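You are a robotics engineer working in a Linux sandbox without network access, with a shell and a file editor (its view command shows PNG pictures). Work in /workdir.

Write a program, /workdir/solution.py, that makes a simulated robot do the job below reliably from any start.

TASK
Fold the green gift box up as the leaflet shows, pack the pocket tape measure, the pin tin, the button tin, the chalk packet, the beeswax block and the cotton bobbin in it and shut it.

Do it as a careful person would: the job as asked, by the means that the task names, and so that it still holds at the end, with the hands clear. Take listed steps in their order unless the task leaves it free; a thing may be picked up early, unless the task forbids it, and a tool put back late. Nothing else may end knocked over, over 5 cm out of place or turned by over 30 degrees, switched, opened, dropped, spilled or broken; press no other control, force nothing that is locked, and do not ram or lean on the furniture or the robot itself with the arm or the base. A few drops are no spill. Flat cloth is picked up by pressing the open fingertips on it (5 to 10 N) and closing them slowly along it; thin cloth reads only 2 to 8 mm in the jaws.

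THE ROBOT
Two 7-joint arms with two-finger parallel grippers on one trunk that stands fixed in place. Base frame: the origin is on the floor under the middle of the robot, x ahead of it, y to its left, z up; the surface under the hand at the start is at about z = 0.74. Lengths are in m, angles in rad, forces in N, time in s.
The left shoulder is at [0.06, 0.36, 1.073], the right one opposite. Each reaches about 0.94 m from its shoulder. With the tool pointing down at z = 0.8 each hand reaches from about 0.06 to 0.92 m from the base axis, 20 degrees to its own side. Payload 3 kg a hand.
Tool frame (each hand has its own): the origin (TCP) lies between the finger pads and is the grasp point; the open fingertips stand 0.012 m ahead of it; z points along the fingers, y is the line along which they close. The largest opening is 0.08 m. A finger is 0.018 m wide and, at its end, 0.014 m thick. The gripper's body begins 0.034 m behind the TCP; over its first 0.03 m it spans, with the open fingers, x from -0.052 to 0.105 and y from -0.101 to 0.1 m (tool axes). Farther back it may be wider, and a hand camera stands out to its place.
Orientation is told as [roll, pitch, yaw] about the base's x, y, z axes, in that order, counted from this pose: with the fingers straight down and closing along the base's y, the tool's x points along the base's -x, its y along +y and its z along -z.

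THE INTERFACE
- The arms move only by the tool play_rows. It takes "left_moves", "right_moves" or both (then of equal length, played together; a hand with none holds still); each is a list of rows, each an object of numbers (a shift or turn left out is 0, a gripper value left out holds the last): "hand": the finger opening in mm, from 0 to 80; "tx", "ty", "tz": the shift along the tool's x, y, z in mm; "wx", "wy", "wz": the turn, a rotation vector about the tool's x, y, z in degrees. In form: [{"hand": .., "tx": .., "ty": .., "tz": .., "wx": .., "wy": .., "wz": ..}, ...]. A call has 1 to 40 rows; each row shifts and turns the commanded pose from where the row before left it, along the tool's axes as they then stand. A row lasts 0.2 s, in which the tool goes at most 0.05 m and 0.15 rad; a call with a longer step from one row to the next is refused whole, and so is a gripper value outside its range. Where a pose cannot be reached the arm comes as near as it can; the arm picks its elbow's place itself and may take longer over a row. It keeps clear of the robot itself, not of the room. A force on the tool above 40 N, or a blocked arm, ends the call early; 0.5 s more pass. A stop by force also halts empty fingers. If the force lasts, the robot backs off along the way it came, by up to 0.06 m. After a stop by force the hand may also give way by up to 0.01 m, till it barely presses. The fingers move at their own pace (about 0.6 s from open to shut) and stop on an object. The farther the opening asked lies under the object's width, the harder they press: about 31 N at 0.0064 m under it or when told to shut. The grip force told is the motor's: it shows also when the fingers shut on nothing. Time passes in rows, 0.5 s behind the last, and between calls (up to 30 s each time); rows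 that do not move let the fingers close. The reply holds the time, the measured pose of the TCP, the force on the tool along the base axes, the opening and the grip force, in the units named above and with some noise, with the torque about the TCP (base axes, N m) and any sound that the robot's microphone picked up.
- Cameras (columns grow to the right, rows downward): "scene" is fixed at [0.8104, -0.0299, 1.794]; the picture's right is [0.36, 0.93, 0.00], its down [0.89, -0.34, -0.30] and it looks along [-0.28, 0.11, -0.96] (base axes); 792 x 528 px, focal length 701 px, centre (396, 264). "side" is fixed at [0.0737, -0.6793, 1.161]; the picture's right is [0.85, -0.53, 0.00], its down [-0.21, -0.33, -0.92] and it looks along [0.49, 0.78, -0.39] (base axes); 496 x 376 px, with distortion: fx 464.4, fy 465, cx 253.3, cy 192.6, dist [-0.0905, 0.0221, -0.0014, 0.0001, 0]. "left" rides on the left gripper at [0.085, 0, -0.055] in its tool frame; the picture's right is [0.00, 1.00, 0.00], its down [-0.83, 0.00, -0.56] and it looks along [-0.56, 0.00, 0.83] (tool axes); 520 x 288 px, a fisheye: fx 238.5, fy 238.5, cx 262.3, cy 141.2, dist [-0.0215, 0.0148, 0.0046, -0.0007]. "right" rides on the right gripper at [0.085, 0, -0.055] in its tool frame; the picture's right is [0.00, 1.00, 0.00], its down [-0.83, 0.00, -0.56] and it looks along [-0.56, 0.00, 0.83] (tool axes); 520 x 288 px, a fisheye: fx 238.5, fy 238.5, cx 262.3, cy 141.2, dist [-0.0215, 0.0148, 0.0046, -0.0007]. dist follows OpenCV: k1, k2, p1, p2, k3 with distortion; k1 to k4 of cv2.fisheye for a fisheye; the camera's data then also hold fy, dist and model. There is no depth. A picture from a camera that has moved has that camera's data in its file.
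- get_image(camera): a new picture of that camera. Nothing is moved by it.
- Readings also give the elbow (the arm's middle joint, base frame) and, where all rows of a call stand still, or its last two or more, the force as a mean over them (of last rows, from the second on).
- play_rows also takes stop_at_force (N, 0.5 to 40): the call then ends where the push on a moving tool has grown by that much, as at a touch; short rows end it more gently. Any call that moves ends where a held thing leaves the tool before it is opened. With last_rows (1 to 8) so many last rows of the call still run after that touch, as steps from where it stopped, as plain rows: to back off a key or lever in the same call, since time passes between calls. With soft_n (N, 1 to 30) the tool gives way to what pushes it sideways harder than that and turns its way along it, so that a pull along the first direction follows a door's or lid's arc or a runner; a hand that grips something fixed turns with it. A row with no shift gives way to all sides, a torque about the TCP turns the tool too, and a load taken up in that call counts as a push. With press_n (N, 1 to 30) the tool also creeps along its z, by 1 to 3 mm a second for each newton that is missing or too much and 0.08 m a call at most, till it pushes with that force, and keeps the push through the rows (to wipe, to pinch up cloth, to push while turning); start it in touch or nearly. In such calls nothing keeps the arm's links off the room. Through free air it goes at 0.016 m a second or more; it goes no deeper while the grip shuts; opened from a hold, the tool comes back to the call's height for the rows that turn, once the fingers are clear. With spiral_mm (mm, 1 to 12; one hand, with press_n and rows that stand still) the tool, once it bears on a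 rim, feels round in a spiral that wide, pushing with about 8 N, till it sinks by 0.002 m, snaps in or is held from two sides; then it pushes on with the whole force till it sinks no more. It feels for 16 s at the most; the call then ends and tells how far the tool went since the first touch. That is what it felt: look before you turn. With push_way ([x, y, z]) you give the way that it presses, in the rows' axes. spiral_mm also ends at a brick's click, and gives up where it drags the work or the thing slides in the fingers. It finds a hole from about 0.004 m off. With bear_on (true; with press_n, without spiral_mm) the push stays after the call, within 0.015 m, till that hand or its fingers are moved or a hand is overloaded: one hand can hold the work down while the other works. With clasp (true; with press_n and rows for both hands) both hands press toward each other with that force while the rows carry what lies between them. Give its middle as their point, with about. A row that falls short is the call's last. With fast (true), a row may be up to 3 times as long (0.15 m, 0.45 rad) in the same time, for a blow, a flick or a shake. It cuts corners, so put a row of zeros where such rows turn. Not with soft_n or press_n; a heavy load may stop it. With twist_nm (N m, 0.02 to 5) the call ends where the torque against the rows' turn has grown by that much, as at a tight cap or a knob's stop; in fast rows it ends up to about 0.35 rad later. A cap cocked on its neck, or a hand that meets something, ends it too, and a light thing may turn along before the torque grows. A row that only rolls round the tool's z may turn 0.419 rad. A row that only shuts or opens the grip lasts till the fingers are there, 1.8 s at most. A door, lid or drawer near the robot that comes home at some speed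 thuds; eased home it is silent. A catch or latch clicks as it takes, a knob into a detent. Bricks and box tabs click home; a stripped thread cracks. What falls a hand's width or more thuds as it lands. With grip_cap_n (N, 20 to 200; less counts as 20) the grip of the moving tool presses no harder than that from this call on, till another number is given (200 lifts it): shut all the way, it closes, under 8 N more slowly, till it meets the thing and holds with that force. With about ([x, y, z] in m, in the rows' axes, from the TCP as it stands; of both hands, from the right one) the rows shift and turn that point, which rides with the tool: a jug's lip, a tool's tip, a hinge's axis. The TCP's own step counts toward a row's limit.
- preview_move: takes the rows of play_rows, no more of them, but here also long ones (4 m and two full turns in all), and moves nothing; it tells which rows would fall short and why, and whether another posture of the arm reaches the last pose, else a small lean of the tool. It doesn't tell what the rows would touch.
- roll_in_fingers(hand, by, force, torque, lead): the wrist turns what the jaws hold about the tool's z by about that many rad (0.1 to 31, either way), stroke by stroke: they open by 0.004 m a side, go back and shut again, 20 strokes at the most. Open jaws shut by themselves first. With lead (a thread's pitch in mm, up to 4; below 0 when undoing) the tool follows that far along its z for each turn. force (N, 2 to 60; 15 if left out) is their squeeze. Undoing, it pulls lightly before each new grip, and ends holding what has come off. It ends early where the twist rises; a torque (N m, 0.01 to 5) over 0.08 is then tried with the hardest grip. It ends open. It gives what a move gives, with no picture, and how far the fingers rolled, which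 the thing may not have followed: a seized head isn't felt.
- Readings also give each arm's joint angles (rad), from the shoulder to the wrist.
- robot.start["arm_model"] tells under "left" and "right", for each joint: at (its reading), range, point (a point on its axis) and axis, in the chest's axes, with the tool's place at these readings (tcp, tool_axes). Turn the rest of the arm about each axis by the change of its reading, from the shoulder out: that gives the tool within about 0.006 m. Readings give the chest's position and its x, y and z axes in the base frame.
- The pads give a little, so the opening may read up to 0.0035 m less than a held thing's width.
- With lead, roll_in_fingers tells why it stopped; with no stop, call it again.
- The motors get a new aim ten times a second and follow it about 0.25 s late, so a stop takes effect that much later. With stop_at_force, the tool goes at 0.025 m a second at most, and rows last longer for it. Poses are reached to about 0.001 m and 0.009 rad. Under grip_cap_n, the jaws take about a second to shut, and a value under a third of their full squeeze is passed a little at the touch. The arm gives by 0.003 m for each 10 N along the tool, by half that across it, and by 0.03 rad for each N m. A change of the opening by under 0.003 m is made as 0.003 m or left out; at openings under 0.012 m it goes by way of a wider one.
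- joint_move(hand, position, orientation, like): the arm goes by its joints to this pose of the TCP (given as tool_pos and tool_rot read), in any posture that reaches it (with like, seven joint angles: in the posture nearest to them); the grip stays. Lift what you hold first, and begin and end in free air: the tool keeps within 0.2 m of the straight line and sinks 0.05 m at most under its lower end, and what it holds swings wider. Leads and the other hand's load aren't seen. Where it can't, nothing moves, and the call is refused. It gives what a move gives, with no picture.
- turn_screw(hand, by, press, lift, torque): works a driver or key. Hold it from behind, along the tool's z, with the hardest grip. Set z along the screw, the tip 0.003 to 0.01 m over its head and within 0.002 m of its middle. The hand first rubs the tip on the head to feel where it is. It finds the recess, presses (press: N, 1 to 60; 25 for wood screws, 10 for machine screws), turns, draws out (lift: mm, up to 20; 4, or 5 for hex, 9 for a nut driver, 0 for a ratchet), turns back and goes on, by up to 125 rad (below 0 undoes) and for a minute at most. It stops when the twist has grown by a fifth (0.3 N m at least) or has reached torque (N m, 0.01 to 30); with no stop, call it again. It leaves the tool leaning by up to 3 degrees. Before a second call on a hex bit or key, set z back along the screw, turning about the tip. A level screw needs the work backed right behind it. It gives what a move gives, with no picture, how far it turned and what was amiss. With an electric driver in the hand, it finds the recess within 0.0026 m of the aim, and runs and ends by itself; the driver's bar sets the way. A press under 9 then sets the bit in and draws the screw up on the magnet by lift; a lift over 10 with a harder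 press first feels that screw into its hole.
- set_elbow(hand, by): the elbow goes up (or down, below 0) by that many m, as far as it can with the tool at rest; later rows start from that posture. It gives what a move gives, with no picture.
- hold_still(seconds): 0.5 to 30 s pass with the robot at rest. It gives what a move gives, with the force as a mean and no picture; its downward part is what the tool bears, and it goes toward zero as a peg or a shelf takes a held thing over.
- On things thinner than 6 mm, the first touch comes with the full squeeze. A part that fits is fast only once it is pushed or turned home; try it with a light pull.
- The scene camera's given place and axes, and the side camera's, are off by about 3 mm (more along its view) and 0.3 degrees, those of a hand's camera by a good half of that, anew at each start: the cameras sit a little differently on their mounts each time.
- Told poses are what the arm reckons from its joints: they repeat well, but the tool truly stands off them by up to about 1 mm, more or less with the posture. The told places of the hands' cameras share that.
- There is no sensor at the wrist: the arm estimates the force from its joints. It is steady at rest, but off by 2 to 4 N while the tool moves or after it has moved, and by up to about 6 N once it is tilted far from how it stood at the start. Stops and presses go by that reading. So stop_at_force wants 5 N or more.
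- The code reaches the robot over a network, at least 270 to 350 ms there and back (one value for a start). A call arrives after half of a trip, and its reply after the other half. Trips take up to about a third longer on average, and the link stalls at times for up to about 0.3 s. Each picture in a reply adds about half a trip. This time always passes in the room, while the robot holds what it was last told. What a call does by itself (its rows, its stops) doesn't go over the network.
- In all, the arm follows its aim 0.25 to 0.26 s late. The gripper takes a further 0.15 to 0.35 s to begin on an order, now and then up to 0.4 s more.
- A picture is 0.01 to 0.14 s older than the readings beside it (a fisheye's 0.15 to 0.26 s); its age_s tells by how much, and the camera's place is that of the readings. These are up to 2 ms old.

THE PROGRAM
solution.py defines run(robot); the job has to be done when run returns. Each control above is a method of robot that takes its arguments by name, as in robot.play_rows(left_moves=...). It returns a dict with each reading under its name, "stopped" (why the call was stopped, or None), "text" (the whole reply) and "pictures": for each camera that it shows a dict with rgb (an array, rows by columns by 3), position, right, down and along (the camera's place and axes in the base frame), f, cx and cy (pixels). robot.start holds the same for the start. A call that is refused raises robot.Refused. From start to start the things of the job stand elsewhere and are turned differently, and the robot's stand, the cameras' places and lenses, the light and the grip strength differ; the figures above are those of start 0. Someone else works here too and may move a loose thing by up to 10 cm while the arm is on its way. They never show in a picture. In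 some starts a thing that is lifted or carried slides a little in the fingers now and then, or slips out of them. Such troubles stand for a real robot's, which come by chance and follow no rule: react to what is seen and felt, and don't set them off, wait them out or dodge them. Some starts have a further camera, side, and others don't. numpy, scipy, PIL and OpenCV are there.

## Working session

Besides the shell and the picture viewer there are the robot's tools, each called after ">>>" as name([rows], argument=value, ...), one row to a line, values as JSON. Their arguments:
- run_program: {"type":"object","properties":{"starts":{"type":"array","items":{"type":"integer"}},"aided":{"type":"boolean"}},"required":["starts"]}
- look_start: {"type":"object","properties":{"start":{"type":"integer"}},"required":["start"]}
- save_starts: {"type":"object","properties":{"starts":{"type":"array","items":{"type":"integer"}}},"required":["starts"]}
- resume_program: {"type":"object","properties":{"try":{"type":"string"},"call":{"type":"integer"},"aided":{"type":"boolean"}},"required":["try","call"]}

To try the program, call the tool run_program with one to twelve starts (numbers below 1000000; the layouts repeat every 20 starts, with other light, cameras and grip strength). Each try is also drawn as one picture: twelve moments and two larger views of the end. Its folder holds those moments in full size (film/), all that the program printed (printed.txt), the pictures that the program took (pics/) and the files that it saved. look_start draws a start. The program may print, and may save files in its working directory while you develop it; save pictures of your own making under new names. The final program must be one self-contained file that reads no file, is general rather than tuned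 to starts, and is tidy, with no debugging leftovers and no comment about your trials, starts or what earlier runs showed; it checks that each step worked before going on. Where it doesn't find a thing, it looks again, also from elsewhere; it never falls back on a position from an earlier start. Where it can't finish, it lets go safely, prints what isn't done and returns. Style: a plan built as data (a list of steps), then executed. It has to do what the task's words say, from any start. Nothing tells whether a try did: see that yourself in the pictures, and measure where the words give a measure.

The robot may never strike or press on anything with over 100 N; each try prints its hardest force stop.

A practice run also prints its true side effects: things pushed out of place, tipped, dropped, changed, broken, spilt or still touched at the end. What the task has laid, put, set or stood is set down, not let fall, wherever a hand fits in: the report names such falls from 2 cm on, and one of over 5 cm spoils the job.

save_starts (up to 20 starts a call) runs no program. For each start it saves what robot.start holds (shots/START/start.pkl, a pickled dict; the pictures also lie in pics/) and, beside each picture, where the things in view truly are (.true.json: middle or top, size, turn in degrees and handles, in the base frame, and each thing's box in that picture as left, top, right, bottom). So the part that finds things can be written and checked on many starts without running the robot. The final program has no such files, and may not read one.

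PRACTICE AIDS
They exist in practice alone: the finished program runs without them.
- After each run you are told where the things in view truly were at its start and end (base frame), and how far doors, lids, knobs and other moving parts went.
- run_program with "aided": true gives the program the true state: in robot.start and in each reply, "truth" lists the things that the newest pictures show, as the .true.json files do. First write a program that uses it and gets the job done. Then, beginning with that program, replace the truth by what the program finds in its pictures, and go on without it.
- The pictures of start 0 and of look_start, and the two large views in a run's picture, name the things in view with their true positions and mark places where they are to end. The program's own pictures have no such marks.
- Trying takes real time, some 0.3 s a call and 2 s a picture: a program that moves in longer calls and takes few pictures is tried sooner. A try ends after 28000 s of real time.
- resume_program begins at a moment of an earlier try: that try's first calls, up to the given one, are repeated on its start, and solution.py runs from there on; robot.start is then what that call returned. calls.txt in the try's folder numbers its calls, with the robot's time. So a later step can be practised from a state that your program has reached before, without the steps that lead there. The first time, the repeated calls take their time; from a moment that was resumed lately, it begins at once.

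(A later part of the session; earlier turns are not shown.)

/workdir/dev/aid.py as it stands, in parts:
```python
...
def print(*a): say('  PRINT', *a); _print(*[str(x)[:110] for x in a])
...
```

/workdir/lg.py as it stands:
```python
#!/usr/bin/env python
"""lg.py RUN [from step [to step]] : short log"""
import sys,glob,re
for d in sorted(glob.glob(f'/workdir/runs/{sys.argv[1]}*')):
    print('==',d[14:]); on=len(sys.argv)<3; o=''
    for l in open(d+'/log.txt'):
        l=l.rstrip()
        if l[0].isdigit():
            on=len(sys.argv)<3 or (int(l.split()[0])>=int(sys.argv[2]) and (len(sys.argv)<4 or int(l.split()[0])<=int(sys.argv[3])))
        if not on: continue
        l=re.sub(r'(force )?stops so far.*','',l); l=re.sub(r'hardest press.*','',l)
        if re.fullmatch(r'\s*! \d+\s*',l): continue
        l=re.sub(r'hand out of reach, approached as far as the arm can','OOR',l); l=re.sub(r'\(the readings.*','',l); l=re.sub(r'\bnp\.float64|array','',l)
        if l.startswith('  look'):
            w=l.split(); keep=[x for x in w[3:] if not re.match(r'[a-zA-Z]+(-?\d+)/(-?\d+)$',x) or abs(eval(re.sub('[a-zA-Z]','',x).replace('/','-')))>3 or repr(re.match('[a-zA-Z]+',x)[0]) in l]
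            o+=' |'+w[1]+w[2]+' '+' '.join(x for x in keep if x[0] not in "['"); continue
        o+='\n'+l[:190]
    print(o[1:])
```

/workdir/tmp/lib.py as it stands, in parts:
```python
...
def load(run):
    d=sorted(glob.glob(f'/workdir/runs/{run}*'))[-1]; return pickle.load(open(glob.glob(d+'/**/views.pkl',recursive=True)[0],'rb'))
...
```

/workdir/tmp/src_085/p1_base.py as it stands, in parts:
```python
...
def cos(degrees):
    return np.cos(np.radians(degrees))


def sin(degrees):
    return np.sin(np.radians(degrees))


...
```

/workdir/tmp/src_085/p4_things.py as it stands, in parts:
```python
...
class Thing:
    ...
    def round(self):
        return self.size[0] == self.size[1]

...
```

```bash
cd /workdir && ./lg.py 085 9 16 | cut -c1-330 | head -190
```

```text
== 085_start222
9 slide the near wing within reach call 125 t318 486,125,0
10 turn the near back ear in call 127 t321 486,125,0 |130r d-0.9,-1.4,0.4 |136l d-1.4,-0.7,-0.2 |142l d-0.5,-0.5,-0.0 nbe84/84
11 turn the far back ear in call 142 t359 488,125,-0 |149r d-0.4,-0.8,0.1 |155l d-0.2,-0.3,0.0 |161l d-0.5,-1.7,-0.5
12 crease the near wing call 161 t405 491,125,-1 |166r d-0.4,-1.7,-0.4 fbe79/83 |173l d-0.9,-1.2,-0.5 fbe79/83
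  ! 175  the left forearm leant on something, up to 5 N
  ! 176 stopped in row 8 (left hand): the force on the tool passed its limit at 40 N  the left forearm leant on something, up to 15 N
  PRINT crease the near wing: stopped in row 8 (left hand): the force on the tool passed its limit at 40 N 
  ! 177 stopped in row 2 (left hand): the arm was blocked (hand on something outside); the commanded pose is now the measured one the left forearm leant on something, up to 13 N
  ! 178 stopped in row 1 (left hand): the arm was blocked (arm near the other arm); the commanded pose is now the measured one
  ! 180  right OOR: row 1 (row 1: the arm would meet the other arm; short by 0.013 m and 0.0 rad)
  ! 181  left OOR: row 2 (row 2: the arm would meet the other arm; short by 0.004 m and 0.0 rad)
  ! 182  left OOR: row 1 (row 1: the arm would meet the other arm; short by 0.037 m and 0.0 rad)
  ! 183  left OOR: row 1 (row 1: the arm would meet the other arm; short by 0.039 m and 0.0 rad) |189r d0.1,-1.2,0.2 fbe79/83 |196l d-1.2,-1.1,0.2 fbe79/83
  ! 199 stopped in row 14 (left hand): the force on the tool passed its limit at 40 N
  PRINT crease the near wing: stopped in row 14 (left hand): the force on the tool passed its limit at 40 N  |209r d0.0,-1.4,0.3 fbe78/83 |216l d-0.8,-0.4,0.3 fbe78/83 |225l d-0.8,-0.5,-0.4 fbe78/83 nw91/91
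13 slide the far wing within reach call 225 t550 496,128,-3 |230l d-0.8,-1.4,0.1 fbe78/83 F86/90 |237l d-0.9,-0.5,-0.2 fbe78/83 F86/90
14 crease the far wing call 237 t579 491,131,-0 |240r d-0.2,-1.0,-0.2 fbe79/83 |248l d-1.9,-1.2,-0.4 fbe79/83 |257l d-1.2,-0.7,-0.7 fbe79/83 fw90/90
15 start the flap call 257 t628 493,133,0 |265l d-1.2,-1.0,0.2 fbe79/83 fl25/26
16 raise the back wall call 265 t654 493,132,0 |270r d-0.6,-0.6,0.1 |276l d-1.4,-1.1,0.1 |290l d-0.5,-2.4,0.1 T82/87 I98/92 fl47/53
== 085_start223
9 slide the near wing within reach call 127 t331 516,170,-2
10 turn the near back ear in call 129 t334 516,170,-2 |132r d-2.5,0.8,0.1 |138l d-0.2,-0.1,0.3 |144l d-0.1,-0.0,0.2 nbe84/83
11 turn the far back ear in call 144 t375 518,169,-2 |151r d-2.1,1.1,0.1 |157l d-0.2,-0.5,0.2 |163l d-0.0,-0.5,-0.2 I98/94
12 crease the near wing call 163 t422 521,169,-3 |168r d-1.2,0.9,0.0 fbe79/84 |176l d-0.7,-0.3,-0.2 fbe79/84 nw4/0
  ! 179 stopped in row 8 (left hand): the force on the tool passed its limit at 40 N
  PRINT crease the near wing: stopped in row 8 (left hand): the force on the tool passed its limit at 40 N  |190r d-1.9,1.4,0.6 fbe78/84 |198l d-0.8,0.2,0.5 fbe78/84
  ! 201 stopped in row 11 (left hand): the force on the tool passed its limit at 40 N
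  PRINT crease the near wing: stopped in row 11 (left hand): the force on the tool passed its limit at 40 N  |210r d-2.0,0.8,0.2 fbe78/84 |219l d0.2,-0.3,0.3 fbe78/84
  ! 222 stopped in row 8 (left hand): the force on the tool passed its limit at 40 N
  PRINT crease the near wing: stopped in row 8 (left hand): the force on the tool passed its limit at 40 N  |232r d-1.6,1.3,0.2 fbe79/84 |241l d0.2,-0.0,0.2 fbe79/84 |250l d-0.3,1.1,-0.5 fbe79/84 nw93/91
13 slide the far wing within reach call 250 t615 530,179,-5 |255l d-0.4,-0.0,-0.1 fbe79/84 I98/94 |263l d-0.3,-0.2,-0.4 fbe79/84 I98/94
14 crease the far wing call 263 t646 522,167,-0 |266r d-1.0,0.7,-0.2 nbe79/83 fbe79/84 |274l d-1.3,-0.3,-0.4 nbe79/83 fbe79/84 |283l d-0.8,-0.3,0.3 nbe79/83 fbe79/84 fw92/92
15 start the flap call 283 t698 524,170,0 |291l d0.7,-0.2,0.3 nbe79/83 fbe79/84 fl26/26
16 raise the back wall call 291 t725 525,169,0 |296r d-1.4,2.0,-0.1 I98/94 |302l d0.1,0.5,0.1 I98/94 |316l d1.3,-3.6,0.3 T82/87 I98/92 fl46/52
== 085_start224
9 slide the near wing within reach call 111 t291 502,113,-3
10 turn the near back ear in call 113 t294 502,113,-3 |116r d0.6,1.0,0.0 |121l d-0.4,0.9,0.2 |127l d0.4,0.2,0.3 nbe84/84
11 turn the far back ear in call 127 t333 501,111,-3 |134r d0.8,0.3,0.0 |140l d0.4,-0.1,0.3 |146l d-0.4,0.6,-0.3
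12 crease the near wing call 146 t380 505,113,-4 |151r d0.4,0.7,-0.4 fbe78/84 |158l d-0.6,0.8,-0.4 fbe78/84 |167l d-0.2,0.9,0.0 fbe78/84 nw90/90
13 slide the far wing within reach call 167 t431 507,114,-5
14 crease the far wing call 167 t431 507,114,-5 |176l d0.0,0.7,-0.0 fbe78/84 fw89/89
15 start the flap call 176 t462 507,115,-4 |184l d-1.0,-0.6,-0.2 fbe78/84 fl26/27
16 raise the back wall call 184 t487 506,113,-4 |189r d0.3,1.5,-0.4 |196l d-0.7,-1.0,-0.2 fbe80/84 |210l d-2.4,-1.6,-0.9 fl40/52
== 085_start226
9 slide the near wing within reach call 132 t349 399,161,2 |137l d-0.6,-0.6,0.0 |144l d-1.2,-1.4,-0.4
10 turn the near back ear in call 144 t379 471,182,1 |148r d-1.4,0.5,-0.3 |154l d-0.9,-2.1,-0.3
  ! 156  left OOR: row 14 (row 14: the arm would meet the other arm; short by 0.004 m and 0.017 rad)
  PRINT turn the near back ear in: the left hand falls short of its pose |166r d-1.5,2.4,-0.5 |172l d-0.9,-1.5,-0.3 nbe62/59 T82/86 I98/93 |178l d-0.5,-1.0,-0.2 nbe84/84 T82/88 I98/91
11 turn the far back ear in call 178 t468 469,163,4 |185r d-1.1,1.6,-0.4 T82/88 I98/91 |191l d0.0,-1.2,-0.2 T82/88 I98/91 |197l d-0.2,-1.8,-0.0 T82/89 I98/90
12 crease the near wing call 197 t513 472,163,3 |202r d-1.2,-0.5,-0.1 fbe80/84 T82/89 |210l d-0.4,-1.1,-0.0 fbe80/84
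  ! 212 stopped in row 3 (right hand): the force on the tool passed its limit at 63 N  left OOR: row 2 (row 2: the arm would meet the other arm; short by 0.019 m and 0.087 rad) the left fore
  PRINT crease the near wing: stopped in row 3 (right hand): the force on the tool passed its limit at 63 N 
  ! 213  the left forearm leant on something, up to 9 N |223r d-1.5,-0.1,-0.1 fbe80/84 T82/89 |231l d-0.4,-1.3,-0.2 fbe80/84
  ! 233 stopped in row 3 (right hand): the force on the tool passed its limit at 85 N  left OOR: row 2 (row 2: the arm would meet the other arm; short by 0.02 m and 0.087 rad) the left forea
  PRINT crease the near wing: stopped in row 3 (right hand): the force on the tool passed its limit at 85 N  |243r d-1.1,-0.7,-0.2 fbe78/84 T82/89 |251l d-0.4,-1.9,-0.3 fbe78/84
  ! 253 stopped in row 3 (right hand): the force on the tool passed its limit at 69 N  left OOR: row 2 (row 2: the arm would meet the other arm; short by 0.018 m and 0.087 rad) the left fore
  PRINT crease the near wing: stopped in row 3 (right hand): the force on the tool passed its limit at 69 N  |264r d-0.6,0.3,-0.5 fbe78/84 T82/89 |273l d0.1,-1.4,-0.5 fbe78/84
  ! 275 stopped in row 3 (right hand): the force on the tool passed its limit at 84 N  left OOR: row 2 (row 2: the arm would meet the other arm; short by 0.022 m and 0.105 rad) the left fore
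  PRINT crease the near wing: stopped in row 3 (right hand): the force on the tool passed its limit at 84 N 
  ! 276  the left forearm leant on something, up to 7 N
  PRINT Not done from 12 crease the near wing
== 085_start227
9 slide the near wing within reach call 132 t341 513,132,5
10 turn the near back ear in call 134 t344 513,132,5 |137r d1.2,-0.1,0.1 |142l d-0.9,-0.0,0.1 |148l d-0.5,-0.8,0.2 nbe84/85
11 turn the far back ear in call 148 t381 513,130,5 |155r d1.3,-1.0,0.2 |160l d0.6,-0.4,0.5 |166l d0.5,-1.1,0.1
12 crease the near wing call 166 t425 515,131,5 |171r d1.3,-1.3,-0.0 |178l d-0.9,0.3,-0.2 nw4/0
  ! 180 stopped in row 3 (right hand): the arm was blocked (forearm on the other arm); the commanded pose is now the measured one the left forearm leant on something, up to 12 N
  PRINT crease the near wing: stopped in row 3 (right hand): the arm was blocked (forearm on the other arm); the commanded pose is now the measured one
  ! 181  the right forearm leant on something, up to 12 N
  ! 182 stopped in row 1 (left hand): the arm was blocked (arm near the other arm); the commanded pose is now the measured one
  ! 184  left OOR: row 1 (row 1: joint 4 at its end (1 is at the shoulder); short by 0.003 m and 0.0 rad) |191r d1.6,-0.6,-0.0 fbe78/83 |198l d-1.0,0.1,-0.2 fbe78/83 nw3/0
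  ! 200 stopped in row 2 (right hand): the arm was blocked (hand on something outside); the commanded pose is now the measured one the left forearm leant on something, up to 35 N
  PRINT crease the near wing: stopped in row 2 (right hand): the arm was blocked (hand on something outside); the commanded pose is now the measured one
  ! 201  the left forearm leant on something, up to 19 N |210r d1.7,-1.5,-0.2 fbe77/83 |217l d-1.1,0.1,-0.3 fbe77/83
  ! 219 stopped in row 3 (left hand): the arm was blocked (arm near the other arm); the commanded pose is now the measured one
  PRINT crease the near wing: stopped in row 3 (left hand): the arm was blocked (arm near the other arm); the commanded pose is now the measured one |230r d2.4,-0.5,-0.3 fbe78/83 |237l d-0.1,0.1,-0.5 fbe78/83 nw3/0
  ! 239 stopped in row 2 (right hand): the force on the tool passed its limit at 74 N  the left forearm leant on something, up to 43 N
  PRINT crease the near wing: stopped in row 2 (right hand): the force on the tool passed its limit at 74 N 
  ! 240  the left forearm leant on something, up to 12 N
  PRINT Not done from 12 crease the near wing
== 085_start228
9 slide the near wing within reach call 103 t275 390,112,7 |108l d-1.0,-0.9,0.3 T82/86 I98/93
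  ! 112 stopped in row 4 (left hand): the force on the tool passed its limit at 40 N |115l d-1.1,-0.4,-0.3 T82/86 I98/93 |118l d-0.7,-0.4,-0.2 F85/89 T82/86 I98/93
  ! 122 stopped in row 6 (left hand): the force on the tool passed its limit at 40 N |125l d-0.4,-0.2,-0.4 F85/89 T82/86 I98/93 |128l d-0.2,-0.1,-0.4 F84/89 T82/86 I98/93
  ! 132 stopped in row 4 (left hand): the force on the tool passed its limit at 40 N |135l d-0.3,-0.5,0.2 F83/89 T82/86 I98/93 |138l d-0.9,-0.6,0.1 F84/89 T82/86 I98/93
  ! 143 stopped in row 3 (left hand): the force on the tool passed its limit at 40 N |146l d-0.7,-0.4,0.1 F85/89 T82/86 I98/93 |149l d-0.2,-0.6,0.2 F85/89 T82/86 I98/93
  ! 153 stopped in row 4 (left hand): the force on the tool passed its limit at 40 N |156l d-0.5,-1.1,-0.1 F84/89 T82/86 I98/93 |159l d-0.6,-1.2,-0.2 F85/89 T82/86 I98/93 |166l d-0.2,-1.1,0.5 F85/89 T82/86 I98/93
10 turn the near back ear in call 166 t420 470,125,-3 |169r d-1.4,-1.8,0.4 T82/86 I98/93 |175l d-1.1,-1.8,0.3 T82/86 I98/93 |181l d-1.4,-1.3,0.4 nbe84/85 T82/86 I98/93
11 turn the far back ear in call 181 t460 470,125,-3 |188r d-1.9,-1.8,0.4 T82/86 I98/93 |193l d-1.7,-2.0,0.4 T82/86 I98/93 |199l d-0.4,-2.1,-0.1 T82/86 I98/93
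12 crease the near wing call 199 t506 473,125,-4 |204r d-1.8,-1.5,-0.1 nbe81/85 fbe77/83 T82/86 |211l d-1.1,-2.0,-0.1 nbe81/85 fbe77/83
  ! 213  left OOR: row 3 (row 3: the arm would meet the other arm; short by 0.017 m and 0.07 rad)
  PRINT crease the near wing: the left hand falls short of its pose
  ! 215  left OOR: row 1 (row 1: the arm would meet the robot's body; short by 0.037 m and 0.0 rad)
  ! 218  left OOR: row 1 (row 1: the arm would meet the robot's body; short by 0.034 m and 0.0 rad) |224r d-1.7,-2.2,-0.2 nbe80/85 fbe76/83 T82/86 |232l d-1.5,-1.1,-0.2 nbe80/85 fbe76/83
  ! 234  left OOR: row 3 (row 3: the arm would meet the other arm; short by 0.011 m and 0.052 rad)
  PRINT crease the near wing: the left hand falls short of its pose
  ! 237  left OOR: row 1 (row 1: the arm would meet the other arm; short by 0.027 m and 0.0 rad) the left forearm leant on something, up to 11 N |246r d-1.8,-1.9,-0.3 nbe79/85 fbe75/83 T82/86 |253l d-1.0,-1.2,-0.3 nbe79/85 fbe75/83
  ! 255 stopped in row 2 (left hand): the arm was blocked (arm near the robot's body); the commanded pose is now the measured one
  PRINT crease the near wing: stopped in row 2 (left hand): the arm was blocked (arm near the robot's body); the commanded pose is now the measured one |265r d-1.9,-2.1,-0.3 nbe78/85 fbe75/83 T82/86 |272l d-1.5,-1.3,-0.3 nbe78/85 fbe75/83
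  ! 275 stopped in row 7 (left hand): the force on the tool passed its limit at 40 N
  PRINT crease the near wing: stopped in row 7 (left hand): the force on the tool passed its limit at 40 N 
  ! 280  left OOR: row 1 (row 1: the arm would meet the robot's body; short by 0.012 m and 0.0 rad)
  ! 281  left OOR: row 1 (row 1: the arm would meet the robot's body; short by 0.034 m and 0.0 rad)
  PRINT Not done from 12 crease the near wing
== 085_start230
9 slide the near wing within reach call 124 t339 469,198,-10
10 turn the near back ear in call 126 t342 469,198,-10 |129r d0.6,1.2,-0.5 |135l d-0.6,-0.7,-0.6
  ! 140  left OOR: row 3 (row 3: joint 5, 6 at its end (1 is at the shoulder); short by 0.031 m and 0.0 rad) |141l d2.0,0.1,0.0 nbe84/84 T82/87 I98/92
11 turn the far back ear in call 141 t382 470,196,-10
  ! 144  left OOR: row 1 (row 1: joint 5, 6 at its end (1 is at the shoulder); short by 0.027 m and 0.0 rad) |148r d0.8,1.5,-0.5 T82/87 I98/92 |154l d1.5,-1.0,-0.1 T82/87 I98/92 |160l d0.4,-0.4,0.4 fbe84/85 T82/88 I98/91
12 crease the near wing call 160 t430 470,195,-11 |165r d0.3,1.4,0.3 fbe81/85 T82/88 |172l d0.9,-0.8,0.4 fbe81/85
  ! 175 stopped in row 9 (left hand): the force on the tool passed its limit at 40 N
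  PRINT crease the near wing: stopped in row 9 (left hand): the force on the tool passed its limit at 40 N  |186r d0.6,0.9,0.1 fbe80/84 T82/88 |194l d1.5,-1.2,0.4 fbe80/84
  ! 197 stopped in row 7 (left hand): the force on the tool passed its limit at 40 N
  PRINT crease the near wing: stopped in row 7 (left hand): the force on the tool passed its limit at 40 N  |207r d0.4,1.4,-0.2 fbe79/84 T82/88 |215l d0.4,-0.8,-0.0 fbe79/84 |224l d0.9,-0.7,0.4 fbe79/84 nw92/91
13 slide the far wing within reach call 224 t574 479,196,-16 |229l d0.3,-0.4,-0.5 fbe79/84 T82/88 I98/91 |237l d1.1,-1.0,-0.3 nbe80/84 fbe79/84 T82/88 I98/91
14 crease the far wing call 237 t607 477,192,-2 |240r d0.6,0.7,-0.5 nbe80/84 fbe78/84 T82/88 |247l d1.0,-0.9,-0.2 nbe80/84 fbe78/84 |256l d0.5,-0.7,0.4 nbe80/84 fbe78/84 fw93/92
15 start the flap call 256 t657 479,195,-2 |264l d0.2,-1.5,0.1 nbe80/84 fbe78/84 fl27/28
16 raise the back wall call 264 t683 479,195,-2 |269r d0.9,1.3,-0.4 T82/88 I98/91 |275l d0.9,-0.0,0.1 fbe78/84 T82/88 I98/91 |289l d0.9,-1.7,0.1 T82/89 I98/90 fl50/52
== 085_start231
9 slide the near wing within reach call 110 t288 505,94,2
10 turn the near back ear in call 112 t291 505,94,2 |115r d0.2,-1.1,-0.5 |121l d-0.4,-1.5,-0.3 |127l d-0.5,-0.8,-0.3 nbe86/84
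11 turn the far back ear in call 127 t330 505,94,2 |134r d0.2,-0.5,-0.5 |140l d-0.3,-1.3,-0.2 |146l d-0.7,-0.7,-0.1
12 crease the near wing call 146 t376 508,95,-0 |151r d0.5,-1.3,-0.3 fbe77/83 |158l d-1.1,-0.7,-0.2 fbe77/83
  ! 161 stopped in row 3 (left hand): the arm was blocked (forearm on the other arm); the commanded pose is now the measured one the left forearm leant on something, up to 9 N
  PRINT crease the near wing: stopped in row 3 (left hand): the arm was blocked (forearm on the other arm); the commanded pose is now the measured one
  ! 162  the right forearm leant on something, up to 7 N
  ! 163 stopped in row 1 (left hand): the arm was blocked (forearm on the other arm); the commanded pose is now the measured one the right forearm leant on something, up to 5 N |172r d0.8,-1.5,-0.2 fbe78/83 |178l d-0.5,-1.1,-0.2 fbe78/83
  ! 181 stopped in row 13 (left hand): the force on the tool passed its limit at 40 N
  PRINT crease the near wing: stopped in row 13 (left hand): the force on the tool passed its limit at 40 N 
  ! 186 stopped in row 2 (left hand): the arm was blocked (arm near the robot's body); the commanded pose is now the measured one |191r d1.9,-2.0,0.2 nbe80/84 fbe78/83 |198l d0.0,-0.2,0.2 nbe80/84 fbe78/83
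  ! 201 stopped in row 9 (left hand): the force on the tool passed its limit at 40 N
  PRINT crease the near wing: stopped in row 9 (left hand): the force on the tool passed its limit at 40 N  |212r d1.0,-1.7,-0.5 nbe79/84 fbe78/83 |219l d-0.3,-1.1,-0.5 nbe79/84 fbe78/83
  ! 222 stopped in row 9 (left hand): the force on the tool passed its limit at 40 N
  PRINT crease the near wing: stopped in row 9 (left hand): the force on the tool passed its limit at 40 N 
  PRINT Not done from 12 crease the near wing
== 085_start233
9 slide the near wing within reach call 155 t393 516,237,-11 |160l d0.6,0.4,0.0 |168l d1.3,0.4,0.5
10 turn the near back ear in call 168 t424 528,174,-6 |171r d0.6,-1.2,0.4 |177l d-0.7,-1.2,-0.7 |183l d0.2,-1.0,-0.5 nbe84/84
11 turn the far back ear in call 183 t462 528,174,-6 |189l d-0.1,-0.4,-0.3
12 crease the near wing call 189 t484 532,176,-8 |194r d-0.3,-1.5,-0.4 fbe78/83
  ! 196  right OOR: row 2 (row 2: the arm is stretched; short by 0.003 m and 0.0 rad)
  ! 198  right OOR: row 1 (row 1: the arm is stretched; short by 0.004 m and 0.0 rad) |203l d-0.3,-0.1,-0.3 fbe78/83 |212l d-1.2,0.8,-0.1 fbe78/83 nw90/89
13 slide the far wing within reach call 212 t537 532,176,-9 |217l d-0.2,-0.0,0.3 fbe78/83 |225l d0.3,-0.4,-0.1 fbe78/83
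14 crease the far wing call 225 t567 535,150,-4 |228r d-0.5,-1.8,-0.4 fbe79/83 |236l d-0.1,0.3,-0.3 fbe79/83 |245l d-0.2,0.4,-0.5 fbe79/83 fw90/90
15 start the flap call 245 t616 537,152,-3 |253l d-0.5,-0.8,0.0 fbe79/83 fl20/22
16 raise the back wall call 253 t642 535,151,-4 |258r d0.1,-0.8,-0.0 |263l d0.4,-0.3,0.2 |277l d0.0,-1.7,0.2 I98/94 fl43/50
== 085_start236
9 slide the near wing within reach call 147 t370 418,234,1 |152l d-0.6,-1.8,0.5
  ! 156 stopped in row 4 (left hand): the force on the tool passed its limit at 40 N |159l d-0.9,-2.0,0.5 |162l d-1.2,-2.3,0.4 F86/90
  ! 166 stopped in row 9 (left hand): the force on the tool passed its limit at 40 N |169l d-0.4,-1.6,0.6 F86/90 |172l d-0.5,-1.4,0.5 F86/90 |179l d-0.8,-2.4,0.2
10 turn the near back ear in call 179 t446 483,198,0 |182r d0.9,-0.8,0.1 |188l d-0.7,-2.3,0.2 |194l d-0.5,-1.4,0.2 nbe84/84
11 turn the far back ear in call 194 t486 484,199,0 |201r d0.6,-0.8,0.1 |207l d-0.5,-1.6,0.2 |213l d-0.9,-1.4,0.2 fbe78/84
12 crease the near wing call 213 t532 487,200,-1 |218r d0.6,-1.1,0.1 nbe80/84 fbe78/84 |226l d-0.6,-2.3,0.1 nbe80/84 fbe78/84
  ! 228  the left forearm leant on something, up to 15 N
  ! 229  the left forearm leant on something, up to 16 N
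  ! 230  left OOR: row 1 (row 1: the arm would meet the other arm; short by 0.009 m and 0.0 rad) the left forearm leant on something, up to 6 N
  PRINT crease the near wing: the left hand falls short of its pose
  ! 231  right OOR: row 2 (row 2: the arm would meet the other arm; short by 0.005 m and 0.0 rad) the left forearm leant on something, up to 6 N
  ! 232  right OOR: row 1 (row 1: the arm would meet the other arm; short by 0.034 m and 0.0 rad)
  ! 233  the left forearm leant on something, up to 29 N
  ! 234 stopped in row 1 (right hand): the force on the tool passed its limit at 40 N  the left forearm leant on something, up to 25 N
  ! 235 stopped in row 2 (right hand): the arm was blocked (forearm on the other arm); the commanded pose is now the measured one the left forearm leant on something, up to 25 N
  ! 236 stopped in row 1 (left hand): the arm was blocked (arm near the other arm); the commanded pose is now the measured one |241r d1.2,-1.4,0.2 nbe80/84 fbe77/84 |249l d0.3,-2.2,0.3 nbe80/84 fbe77/84
  ! 251 stopped in row 3 (right hand): the force on the tool passed its limit at 40 N  the left forearm leant on something, up to 15 N
  PRINT crease the near wing: stopped in row 3 (right hand): the force on the tool passed its limit at 40 N 
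  ! 252  the right forearm leant on something, up to 14 N
  ! 253 stopped in row 2 (left hand): the arm was blocked (arm near the other arm); the commanded pose is now the measured one right OOR: row 2 (row 2: the arm would meet the other arm; shor
  ! 254  left OOR: row 2 (row 2: the arm would meet the other arm; short by 0.004 m and 0.0 rad) the left forearm leant on something, up to 10 N
  ! 255  left OOR: row 1 (row 1: the arm would meet the other arm; short by 0.036 m and 0.0 rad) the left forearm leant on something, up to 6 N
  ! 256  left OOR: row 1 (row 1: the arm would meet the other arm; short by 0.038 m and 0.0 rad) the left forearm leant on something, up to 6 N
  ! 257 stopped (left hand): the arm was blocked (forearm on the other arm); the commanded pose is now the measured one the left forearm leant on something, up to 7 N stopped (left hand): th
  ! 258 stopped in row 2 (left hand): the arm was blocked (arm near the other arm); the commanded pose is now the measured one right OOR: row 2 (row 2: the arm would meet the other arm; shor
  ! 259  left OOR: row 1 (row 1: the arm would meet the other arm; short by 0.037 m and 0.0 rad) the left forearm leant on something, up to 13 N
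  ! 260  the left forearm leant on something, up to 12 N |263r d0.9,-1.3,0.2 nbe79/84 fbe77/84 |271l d-0.6,-2.1,0.2 nbe79/84 fbe77/84
  ! 274 stopped in row 10 (left hand): the force on the tool passed its limit at 40 N
  PRINT crease the near wing: stopped in row 10 (left hand): the force on the tool passed its limit at 40 N 
  ! 279 stopped in row 2 (left hand): the arm was blocked (arm near the robot's body); the commanded pose is now the measured one |286r d1.1,-1.2,-0.4 nbe79/84 fbe77/84
  ! 288  right OOR: row 4 (row 4: the arm is stretched; short by 0.003 m and 0.0 rad)
  ! 291  right OOR: row 1 (row 1: the arm is stretched; short by 0.004 m and 0.0 rad) |295l d-0.0,-2.3,0.4 nbe79/84 fbe77/84
  ! 298 stopped in row 8 (left hand): the force on the tool passed its limit at 40 N
  PRINT crease the near wing: stopped in row 8 (left hand): the force on the tool passed its limit at 40 N 
  PRINT Not done from 12 crease the near wing
== 085_start237
9 slide the near wing within reach call 110 t291 466,271,-8 |115l d-0.0,-0.2,0.0 |122l d-0.0,-0.0,-0.3 F86/90
10 turn the near back ear in call 122 t322 464,213,-11 |125r d-1.4,0.0,-0.2 |131l d-0.1,-0.8,-0.4
  ! 136  left OOR: row 3 (row 3: joint 5, 6 at its end (1 is at the shoulder); short by 0.02 m and 0.017 rad) |137l d1.4,-0.1,0.2 nbe84/84
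11 turn the far back ear in call 137 t359 465,214,-11
  ! 140  left OOR: row 1 (row 1: joint 5, 6 at its end (1 is at the shoulder); short by 0.039 m and 0.0 rad) |144r d-1.0,-0.6,-0.2 |150l d1.5,-0.8,-0.1 |156l d0.9,-0.5,0.6
```

```bash
cd /workdir && python tmp/sw.py 085 2>&1 | sed -E 's/ (3|5|6|7|18|19|20|21):[^ ]*//g' | cut -c1-600
```

```text
222 0:0..7/-2..7g248 1:8..48/-2..5g232 2:36..43/2..19g65 4:39..47/6..20g122 8:45..46/8..14g93 9:46..47/12..12g105 10:-17..49/12..29g27 11:-1..50/17..30g35 12:-25..58/-22..34g19 13:20..41/-6..-2g126 14:49..59/-9..-2g43 15:32..49/-2..-2g47 16:47..79/-5..5g108 17:49..49/-11..4g255 22:49..49/-17..-7g225 23:19..59/-7..5g27
223 0:0..7/-2..13g266 1:8..48/-2..11g225 2:37..47/5..20g60 4:40..49/8..19g125 8:47..48/7..16g89 9:48..49/10..10g102 10:-19..46/10..29g28 11:-3..48/18..30g29 12:42..59/-20..178g44 13:29..45/-1..1g129 14:42..56/-1..7g35 15:29..41/7..7g49 16:40..75/-1..14g123 17:44..44/-2..13g238 22:44..44/-15..-5g227 23:17..55/-5..13g45
224 0:-0..13/-2..7g212 1:14..48/-2..-1g219 2:38..47/2..22g70 4:40..49/6..22g124 8:48..48/4..9g93 9:49..50/8..8g107 10:-17..47/8..27g31 11:-1..53/13..28g31 12:53..67/22..27g40 14:57..67/27..27g41 15:41..58/27..27g46 16:48..79/13..27g125 17:48..48/-2..27g248 22:48..48/7..20g230 23:25..70/-11..38g17
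226 0:-1..15/-2..1g256 1:-18..48/-1..2g203 2:21..35/-1..18g60 4:20..32/-1..18g120 8:20..20/-2..1g95 9:-20..32/-0..-0g98 10:-8..50/-11..20g26 11:4..50/-8..1g22 12:-52..60/-16..20g31
227 0:-0..4/-18..17g218 1:7..49/-1..9g231 2:40..48/7..27g68 4:42..50/13..25g122 8:49..49/12..23g92 9:49..51/16..16g98 10:-19..51/16..36g30 11:-1..53/23..37g34 12:-25..60/-17..38g38
228 0:-2..18/-2..5g229 1:20..48/-1..-1g590 2:20..48/-3..18g64 4:19..23/-27..13g78 8:19..20/-41..-22g86 9:-16..43/-39..-12g106 10:-5..51/-24..-12g27 11:-6..54/-26..-16g28 12:-23..61/-37..20g39
230 0:-0..2/-2..10g162 1:2..48/-2..10g104 2:41..50/4..24g58 4:44..53/6..20g122 8:51..51/1..7g89 9:51..52/4..4g105 10:-1..51/4..20g13 11:9..48/11..20g28 12:40..60/-18..24g40 13:27..42/-11..-3g124 14:45..57/-11..-3g41 15:30..44/-6..-6g43 16:42..75/-8..6g120 17:47..47/-11..5g228 22:47..47/-25..-13g223 23:16..55/-13..4g37
231 0:-3..8/-17..17g224 1:9..48/-1..-1g590 2:13..48/4..26g68 4:18..29/11..25g123 8:26..26/2..6g96 9:27..29/5..5g97 10:-27..29/5..25g28 11:-1..52/9..27g27 12:1..60/-17..26g35
233 0:-1..2/0..18g260 1:6..48/1..20g180 2:33..47/7..20g66 4:36..48/8..18g122 8:47..47/4..14g99 9:29..48/7..8g103 10:35..56/7..25g31 11:43..56/25..25g31 12:56..69/-170..24g49 13:43..59/1..9g140 14:59..70/1..13g44 15:46..61/13..13g48 16:45..79/4..21g125 17:45..45/2..20g239 22:44..44/-9..2g236 23:18..56/1..25g60
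236 0:-4..8/-2..12g222 1:11..48/-2..10g233 2:33..43/4..20g58 4:34..41/5..18g122 8:38..39/6..14g84 9:20..44/5..9g92 10:-4..44/5..26g33 11:-6..48/14..27g27 12:-42..70/-18..180g8
237 0:-4..3/-17..16g186 1:7..48/16..17g315 2:33..48/19..36g60 4:34..44/20..31g119 8:43..43/10..22g96 9:24..45/14..15g100 10:-1..45/15..19g17 11:9..48/19..22g28 12:26..54/-158..178g45 13:24..42/-1..1g128 14:42..53/-1..7g47 15:27..39/7..7g44 16:27..70/-11..20g103 17:39..40/-18..-2g244 22:39..39/-31..-12g236 23:13..49/-12..-1g11
238 0:-1..6/-2..11g243 1:6..48/-2..9g224 2:25..34/5..20g67 4:28..37/8..19g126 8:35..35/6..15g101 9:24..38/8..9g99 10:-9..45/8..27g33 11:30..47/27..28g31 12:47..60/22..27g44 14:51..61/27..27g47 15:36..52/27..27g49 16:50..79/15..27g127 17:50..51/10..26g240 22:50..50/1..13g224 23:19..59/10..32g54
```

```bash
cd /workdir && tr() { awk -v a=$2 -v b=$3 '$1>=a && $1<=b' runs/085_start$1/trace.txt | sed -E 's/(ns|fs|nfe|ffe|nbe|fbe|F|T|I)[0-9]+ //g'; echo; }; tr 223 172 181; tr 223 238 250; tr 224 156 167; tr 226 208 214; tr 233 200 210; tr 231 196 202
```

```text
172 t439 523,172 L[4,419,199]F-1,-2,-3w0e1 R[2,158,18]F-4,-6,22w80e15 J1.35,-0.92,-1.66,2.17,-1.03,1.16,-1.40/0.69,1.39,0.54,0.81,-0.45,0.77,-0.49
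173 t440 523,172 L[4,419,200]F-1,-2,-3w0e1 R[2,158,18]F-6,-8,25w80e17 J1.35,-0.92,-1.66,2.17,-1.03,1.16,-1.40/0.69,1.40,0.54,0.81,-0.45,0.77,-0.50
174 t441 523,172 L[3,419,200]F-1,-2,-3w0e1 R[2,158,18]F-6,-9,26w80e17 J1.35,-0.92,-1.66,2.17,-1.03,1.16,-1.40/0.69,1.40,0.54,0.80,-0.45,0.77,-0.50
175 t444 523,172 L[-0,330,190]F-0,-2,-3w0e1 R[2,159,18]F-6,-8,26w80e17 J1.39,-0.89,-1.61,2.31,-1.04,1.10,-1.21/0.69,1.40,0.54,0.80,-0.44,0.77,-0.50
177 t448 523,172 L[-150,254,87]F2,-1,-3w0e1 R[-1,157,18]F-3,-6,25w80e17 J1.06,-1.03,-1.78,2.75,-1.18,0.87,-1.25/0.69,1.40,0.54,0.81,-0.44,0.77,-0.50
178 t450 523,172 L[-149,250,17]F-0,1,-1w0e0 R[-1,157,18]F-4,-5,25w80e17 J1.40,-0.92,-2.03,2.70,-1.65,0.79,-0.80/0.69,1.40,0.54,0.81,-0.44,0.77,-0.50
179 t452 523,172 L[-145,251,12]F1,0,-2w4e9 R[-1,157,18]F-2,-1,2w80e18 J1.42,-0.93,-2.04,2.69,-1.66,0.80,-0.79/0.69,1.40,0.54,0.81,-0.44,0.77,-0.50
180 t454 525,171 L[-147,251,12]F-1,0,-1w22e1 R[-0,157,18]F-0,0,1w80e0 J1.42,-0.93,-2.04,2.69,-1.66,0.80,-0.79/0.69,1.40,0.54,0.81,-0.44,0.77,-0.50
181 t456 525,171 L[-147,251,12]F-1,0,-1w22e1 R[-0,157,29]F0,0,-2w80e1 J1.42,-0.93,-2.04,2.69,-1.66,0.80,-0.79/0.68,1.36,0.54,0.84,-0.44,0.77,-0.49

238 t580 530,178 L[0,418,200]F-1,0,-2w0e1 R[1,158,18]F-3,-7,25w80e18 J1.43,-0.84,-1.73,2.11,-0.96,1.11,-1.46/0.95,1.52,-0.04,0.45,0.26,0.90,-0.67
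239 t581 530,178 L[0,418,200]F-0,0,-2w0e1 R[1,158,18]F-3,-7,25w80e19 J1.43,-0.84,-1.73,2.11,-0.96,1.11,-1.46/0.95,1.52,-0.04,0.45,0.26,0.90,-0.67
240 t583 530,178 L[-1,329,191]F2,2,-2w0e1 R[1,158,18]F-3,-5,25w80e19 J1.46,-0.80,-1.67,2.25,-0.96,1.05,-1.29/0.95,1.51,-0.04,0.47,0.27,0.90,-0.67
242 t587 530,178 L[-151,254,86]F-1,0,-3w0e0 R[-2,157,17]F-3,-4,24w80e19 J1.13,-0.95,-1.80,2.70,-1.07,0.81,-1.33/0.96,1.49,-0.06,0.50,0.29,0.88,-0.68
243 t589 530,178 L[-149,251,18]F1,1,-2w0e1 R[-2,157,17]F-3,-5,25w80e19 J1.50,-0.81,-2.08,2.66,-1.56,0.69,-0.85/0.96,1.52,-0.07,0.46,0.29,0.90,-0.67
244 t592 531,178 L[-140,251,12]F-11,-1,0w0e4 R[-1,157,18]F1,-2,22w80e19 J1.54,-0.84,-2.10,2.62,-1.56,0.70,-0.85/0.95,1.52,-0.07,0.46,0.29,0.90,-0.67
245 t601 531,178 nw129 L[-78,254,41]F-1,-1,2w0e2 R[0,157,18]F3,-0,22w80e19 J1.48,-1.04,-2.00,2.46,-1.14,0.76,-1.26/0.96,1.52,-0.09,0.46,0.31,0.90,-0.67
246 t603 531,178 nw154 L[-70,254,31]F0,0,2w0e3 R[0,157,18]F3,-0,21w80e19 J1.52,-1.06,-2.03,2.43,-1.15,0.76,-1.25/0.96,1.52,-0.09,0.46,0.31,0.90,-0.67
247 t609 531,178 nw155 L[-70,254,30]F-1,0,1w0e2 R[0,157,18]F3,-1,22w80e19 J1.52,-1.06,-2.03,2.43,-1.15,0.76,-1.25/0.96,1.52,-0.09,0.46,0.31,0.90,-0.67
248 t612 531,178 nw91 L[-125,254,109]F-1,1,-3w0e1 R[0,157,18]F3,-2,23w80e19 J1.17,-0.95,-1.73,2.65,-0.99,0.85,-1.33/0.96,1.51,-0.09,0.47,0.32,0.90,-0.67
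249 t615 530,178 nw91 L[-1,330,191]F-2,1,-3w0e1 R[-0,157,18]F2,-3,23w80e19 J1.47,-0.78,-1.69,2.25,-0.94,1.04,-1.31/0.97,1.51,-0.11,0.48,0.34,0.89,-0.68

156 t397 505,113 L[-2,419,199]F1,-1,-1w0e1 R[0,158,17]F-7,-9,26w79e15 J1.35,-1.03,-1.56,2.26,-1.13,1.24,-1.25/0.55,1.16,0.50,1.30,-0.46,0.55,-0.41
157 t400 506,113 L[-0,330,191]F1,-1,-0w0e1 R[0,158,17]F-7,-8,26w79e15 J1.44,-1.00,-1.54,2.36,-1.13,1.19,-1.07/0.55,1.16,0.50,1.30,-0.46,0.55,-0.41
159 t403 506,113 L[-151,254,86]F-0,-1,0w0e0 R[1,157,17]F-6,-9,27w79e15 J1.11,-1.15,-1.78,2.81,-1.31,0.93,-1.07/0.55,1.16,0.50,1.29,-0.46,0.55,-0.41
160 t405 506,113 L[-149,250,17]F-1,-1,-0w0e0 R[1,157,17]F-7,-8,26w79e15 J1.44,-1.05,-1.98,2.76,-1.74,0.93,-0.65/0.55,1.16,0.50,1.29,-0.46,0.55,-0.41
161 t408 507,113 L[-140,251,12]F-12,3,2w0e3 R[3,158,17]F-3,-4,24w79e15 J1.48,-1.06,-2.00,2.72,-1.72,0.94,-0.65/0.55,1.16,0.50,1.29,-0.46,0.55,-0.41
162 t417 507,113 nw127 L[-77,253,42]F-3,-0,5w0e2 R[4,158,17]F1,-3,24w79e15 J1.44,-1.22,-1.94,2.56,-1.38,0.88,-1.00/0.55,1.16,0.50,1.29,-0.46,0.55,-0.41
163 t419 507,113 nw153 L[-69,253,30]F-1,-1,6w0e2 R[4,158,17]F1,-4,24w79e15 J1.48,-1.23,-1.98,2.53,-1.40,0.87,-0.99/0.55,1.16,0.50,1.29,-0.46,0.55,-0.41
164 t425 507,113 nw154 L[-69,253,30]F-1,-1,5w0e2 R[4,158,17]F1,-3,23w79e15 J1.48,-1.23,-1.98,2.53,-1.40,0.87,-0.99/0.55,1.16,0.50,1.29,-0.46,0.55,-0.41
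165 t428 507,113 nw90 L[-125,253,108]F-0,-2,-0w0e1 R[4,158,17]F2,-3,23w79e15 J1.17,-1.14,-1.71,2.76,-1.22,0.95,-1.06/0.55,1.16,0.50,1.29,-0.46,0.55,-0.41
166 t431 507,113 nw90 L[0,330,190]F-2,-1,-0w0e1 R[4,158,17]F1,-3,23w79e15 J1.44,-0.97,-1.55,2.36,-1.10,1.16,-1.08/0.55,1.16,0.50,1.29,-0.46,0.55,-0.41

208 t532 472,166 L[1,418,200]F-1,0,1w0e1 R[1,158,17]F-5,-8,26w80e18 J1.00,-1.02,-1.47,2.44,-1.12,1.22,-1.26/1.08,1.12,-0.09,1.20,0.46,0.59,-0.92
209 t534 473,166 L[-0,329,191]F-1,1,0w0e1 R[1,158,17]F-2,-6,25w80e18 J1.09,-0.99,-1.43,2.56,-1.11,1.17,-1.07/1.08,1.12,-0.09,1.20,0.46,0.59,-0.92
211 t541 473,167 L[-152,254,87]F1,0,2w0e1 R[-1,158,18]F-3,-7,25w80e18 J-1.04,-0.23,0.90,3.03,1.05,0.57,-2.67/1.08,1.12,-0.09,1.20,0.46,0.59,-0.92
212 t543 473,165 L[-151,254,61]F-1,1,2w0e45 R[-0,157,18]F3,-1,1w80e19 J-1.04,-0.03,0.97,3.03,1.04,0.27,-2.62/1.08,1.11,-0.09,1.21,0.45,0.59,-0.92
213 t544 473,165 L[-152,254,73]F-0,-0,-1w0e1 R[-0,158,18]F2,0,1w80e1 J-1.18,-0.17,1.14,3.03,1.12,0.41,-2.65/1.08,1.12,-0.08,1.20,0.45,0.59,-0.92
214 t547 474,166 L[-146,353,200]F-1,1,2w0e1 R[-0,157,18]F1,-3,4w80e0 J-1.57,-0.90,1.03,2.87,0.94,1.26,-2.85/1.08,1.12,-0.08,1.20,0.45,0.59,-0.92

200 t502 532,176 L[-1,422,200]F2,2,-1w0e1 R[1,155,18]F-3,-2,22w80e8 J1.50,-1.07,-1.66,2.00,-1.14,1.29,-1.44/0.87,1.48,0.17,0.55,0.00,0.84,-0.56
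201 t503 532,176 L[-1,422,200]F2,2,-1w0e1 R[1,155,17]F-4,-5,24w80e10 J1.50,-1.07,-1.66,2.00,-1.14,1.29,-1.44/0.88,1.54,0.17,0.43,0.00,0.90,-0.56
202 t506 532,176 L[-0,330,190]F1,1,-2w0e0 R[1,155,17]F-4,-5,24w80e10 J1.53,-1.04,-1.63,2.16,-1.15,1.24,-1.26/0.88,1.53,0.17,0.45,0.00,0.89,-0.56
204 t510 532,176 L[-150,253,86]F1,1,-2w0e1 R[1,153,17]F-3,-4,24w80e10 J1.15,-1.20,-1.78,2.61,-1.22,1.03,-1.30/0.88,1.54,0.16,0.43,0.01,0.90,-0.56
205 t511 532,176 L[-149,250,17]F2,1,-0w0e0 R[1,153,17]F-4,-2,23w80e10 J1.37,-1.10,-1.97,2.61,-1.66,0.96,-0.94/0.88,1.52,0.16,0.46,0.01,0.89,-0.56
206 t515 533,176 L[-139,251,12]F-10,4,-0w0e3 R[3,153,18]F1,-1,22w80e10 J1.41,-1.11,-1.99,2.58,-1.66,0.97,-0.93/0.88,1.54,0.16,0.43,0.01,0.89,-0.56
207 t524 533,175 nw127 L[-77,254,41]F0,-0,4w0e2 R[4,153,18]F3,-1,22w80e10 J1.44,-1.28,-1.92,2.38,-1.28,0.99,-1.24/0.87,1.54,0.17,0.44,0.00,0.89,-0.55
208 t525 533,175 nw151 L[-69,254,31]F3,2,5w0e3 R[4,153,18]F3,-1,22w80e10 J1.47,-1.29,-1.94,2.35,-1.30,0.98,-1.24/0.87,1.53,0.17,0.45,0.00,0.88,-0.55
209 t531 533,175 nw151 L[-69,254,30]F3,3,4w0e2 R[4,153,18]F3,-1,22w80e10 J1.47,-1.29,-1.94,2.35,-1.30,0.98,-1.24/0.87,1.53,0.17,0.45,0.00,0.88,-0.55
210 t534 533,175 nw89 L[-125,254,108]F2,1,-1w0e1 R[4,153,18]F2,-2,22w80e10 J1.20,-1.20,-1.72,2.56,-1.16,1.07,-1.28/0.87,1.53,0.17,0.45,-0.00,0.88,-0.55

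196 t480 514,94 L[-32,423,201]F0,-1,-2w0e1 R[0,157,17]F-7,-6,26w80e15 J1.24,-0.50,-1.58,2.41,-0.68,0.86,-1.42/0.99,1.03,-0.10,1.37,0.51,0.53,-0.98
197 t483 514,94 L[0,330,190]F-2,-2,-2w0e1 R[0,157,17]F-7,-6,26w80e15 J1.51,-0.46,-1.65,2.41,-0.65,0.81,-1.30/0.99,1.03,-0.10,1.36,0.51,0.53,-0.98
199 t486 514,95 L[-151,254,87]F-1,2,-2w0e1 R[1,156,17]F-6,-6,26w80e15 J1.32,-0.57,-1.76,2.88,-0.76,0.41,-1.33/0.99,1.03,-0.10,1.36,0.51,0.53,-0.98
200 t488 515,95 L[-148,250,16]F-0,-0,-2w0e1 R[1,156,17]F-7,-6,26w80e15 J2.15,-0.46,-2.46,2.74,-1.42,0.29,-0.57/0.99,1.03,-0.10,1.36,0.51,0.53,-0.98
201 t490 515,94 L[-145,251,14]F-2,2,0w4e9 R[1,156,18]F-0,1,0w80e16 J2.15,-0.47,-2.46,2.72,-1.44,0.29,-0.56/0.98,1.03,-0.10,1.36,0.50,0.54,-0.97
202 t494 518,93 L[-144,250,12]F-1,-0,-3w22e2 R[1,156,18]F-1,-0,-0w80e0 J2.16,-0.48,-2.46,2.72,-1.44,0.30,-0.56/0.98,1.03,-0.10,1.36,0.50,0.53,-0.97
```

```bash
cd /workdir && python - <<'E'
import pickle,numpy as np
ST=pickle.load(open('shots/11/start.pkl','rb'))
for h in('left','right'):
    m=ST['arm_model'][h]
    for k in m: print(h,k,np.round(m[k],3).tolist())
E
ls runs/085_start226 runs/085_start226/film; grep -n "^21[0-4]" runs/085_start226/calls.txt | cut -c1-300
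```

```text
left at [0.287, 0.191, 0.073, 2.022, -0.017, 0.93, 0.369]
left range [[-2.862, 2.862], [-1.728, 1.728], [-2.862, 2.862], [0.105, 3.037], [-2.862, 2.862], [-0.576, 3.124], [-3.648, 2.077]]
left point [[0.06, 0.36, 0.0], [0.06, 0.36, 0.0], [0.118, 0.343, 0.31], [0.193, 0.314, 0.295], [0.527, 0.187, 0.131], [0.527, 0.187, 0.131], [0.609, 0.155, 0.024]]
left axis [[0.0, 0.0, -1.0], [0.283, 0.959, 0.0], [-0.182, 0.054, -0.982], [0.351, 0.936, -0.014], [-0.747, 0.289, 0.598], [0.36, 0.933, 0.0], [0.0, -0.0, 1.0]]
runs/085_start226:
calls.txt
film
film.png
log.txt
pics
printed.txt
solution.py
states.pkl
trace.txt
views.pkl

runs/085_start226/film:
00_0s.png
01_28s.png
02_69s.png
03_95s.png
04_122s.png
05_156s.png
06_221s.png
07_282s.png
08_358s.png
09_452s.png
10_626s.png
11_706s.png
210:210 534.9 s get_image
211:211 541.4 s play_rows
212:212 542.8 s play_rows
213:213 544.2 s play_rows
214:214 546.6 s play_rowsTraceback (most recent call last):
  File "<stdin>", line 5, in <module>
    return _wrapfunc(a, 'round', decimals=decimals, out=out)
    return _wrapit(obj, method, *args, **kwds)
    result = getattr(arr, method)(*args, **kwds)
numpy._core._exceptions._UFuncOutputCastingError: Cannot cast ufunc 'multiply' output from dtype('float64') to dtype('bool') with casting rule 'same_kind'
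```

```bash
cd /workdir && cat > tmp/e1.py <<'E'
import pickle,glob,numpy as np,re
for d in sorted(glob.glob('runs/08[45]*')):
    st=pickle.load(open(d+'/states.pkl','rb'))
    if 12 not in st: continue
    s=st[12]; x,y,yaw,_=s['box']; e=s['edge']; 
    c,sn=np.cos(np.radians(yaw)),np.sin(np.radians(yaw)); p=np.array([x-135*c-250*sn,y-135*sn+250*c])
    near=e[abs(e[:,1]-p[1])<200]
    log=open(d+'/log.txt').read(); part=log.split('\n12 ')[1].split('\n13 ')[0]
    print(d[-12:],f'box {x:.0f},{y:.0f},{yaw:.0f} tip {p.round()} r{np.hypot(p[0]-60,p[1]-360):.0f} edge',np.percentile(near[:,0],[10,50,90]).round() if len(near) else None,re.findall(r'stopped in row (\d+) \(left hand\): the force',part)[::2])
E
python tmp/e1.py
```

```text
084_start200 box 495,197,-3 tip [373. 454.] r327 edge [284. 284. 284.] []
084_start201 box 515,192,2 tip [369. 436.] r319 edge [278. 284. 284.] ['6', '1']
084_start202 box 507,142,-1 tip [377. 395.] r319 edge [335. 335. 335.] ['5', '8']
084_start203 box 531,162,3 tip [381. 404.] r324 edge [383. 386. 386.] []
084_start205 box 543,162,-9 tip [450. 431.] r397 edge [434. 434. 437.] []
084_start206 box 495,181,3 tip [349. 424.] r296 edge [236. 236. 236.] ['10']
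084_start207 box 527,111,9 tip [353. 335.] r294 edge [383. 386. 389.] []
084_start209 box 496,194,-2 tip [369. 448.] r321 edge [308. 344. 383.] []
084_start217 box 460,216,-13 tip [382. 489.] r347 edge [254. 323. 335.] []
085_start222 box 491,125,-1 tip [363. 379.] r304 edge [332. 332. 335.] ['8', '14']
085_start223 box 521,169,-3 tip [400. 427.] r346 edge [380. 383. 383.] ['8', '11', '8']
085_start224 box 505,113,-4 tip [389. 372.] r329 edge [332. 332. 335.] []
085_start226 box 472,163,3 tip [324. 406.] r268 edge [227. 230. 233.] []
085_start227 box 515,131,5 tip [358. 368.] r298 edge [383. 383. 383.] []
085_start228 box 473,125,-4 tip [357. 384.] r298 edge [209. 230. 233.] ['7']
085_start230 box 470,195,-11 tip [383. 466.] r340 edge [326. 335. 335.] ['9', '7']
085_start231 box 508,95,-0 tip [374. 346.] r314 edge [335. 335. 338.] ['13', '9', '9']
085_start233 box 532,176,-8 tip [434. 442.] r383 edge [305. 356. 425.] []
085_start236 box 487,200,-1 tip [356. 451.] r309 edge [281. 281. 284.] ['10', '8']
085_start237 box 467,213,-11 tip [384. 485.] r347 edge [254. 323. 329.] ['8', '9', '8']
085_start238 box 503,191,-2 tip [375. 444.] r326 edge [329. 383. 383.] []
```

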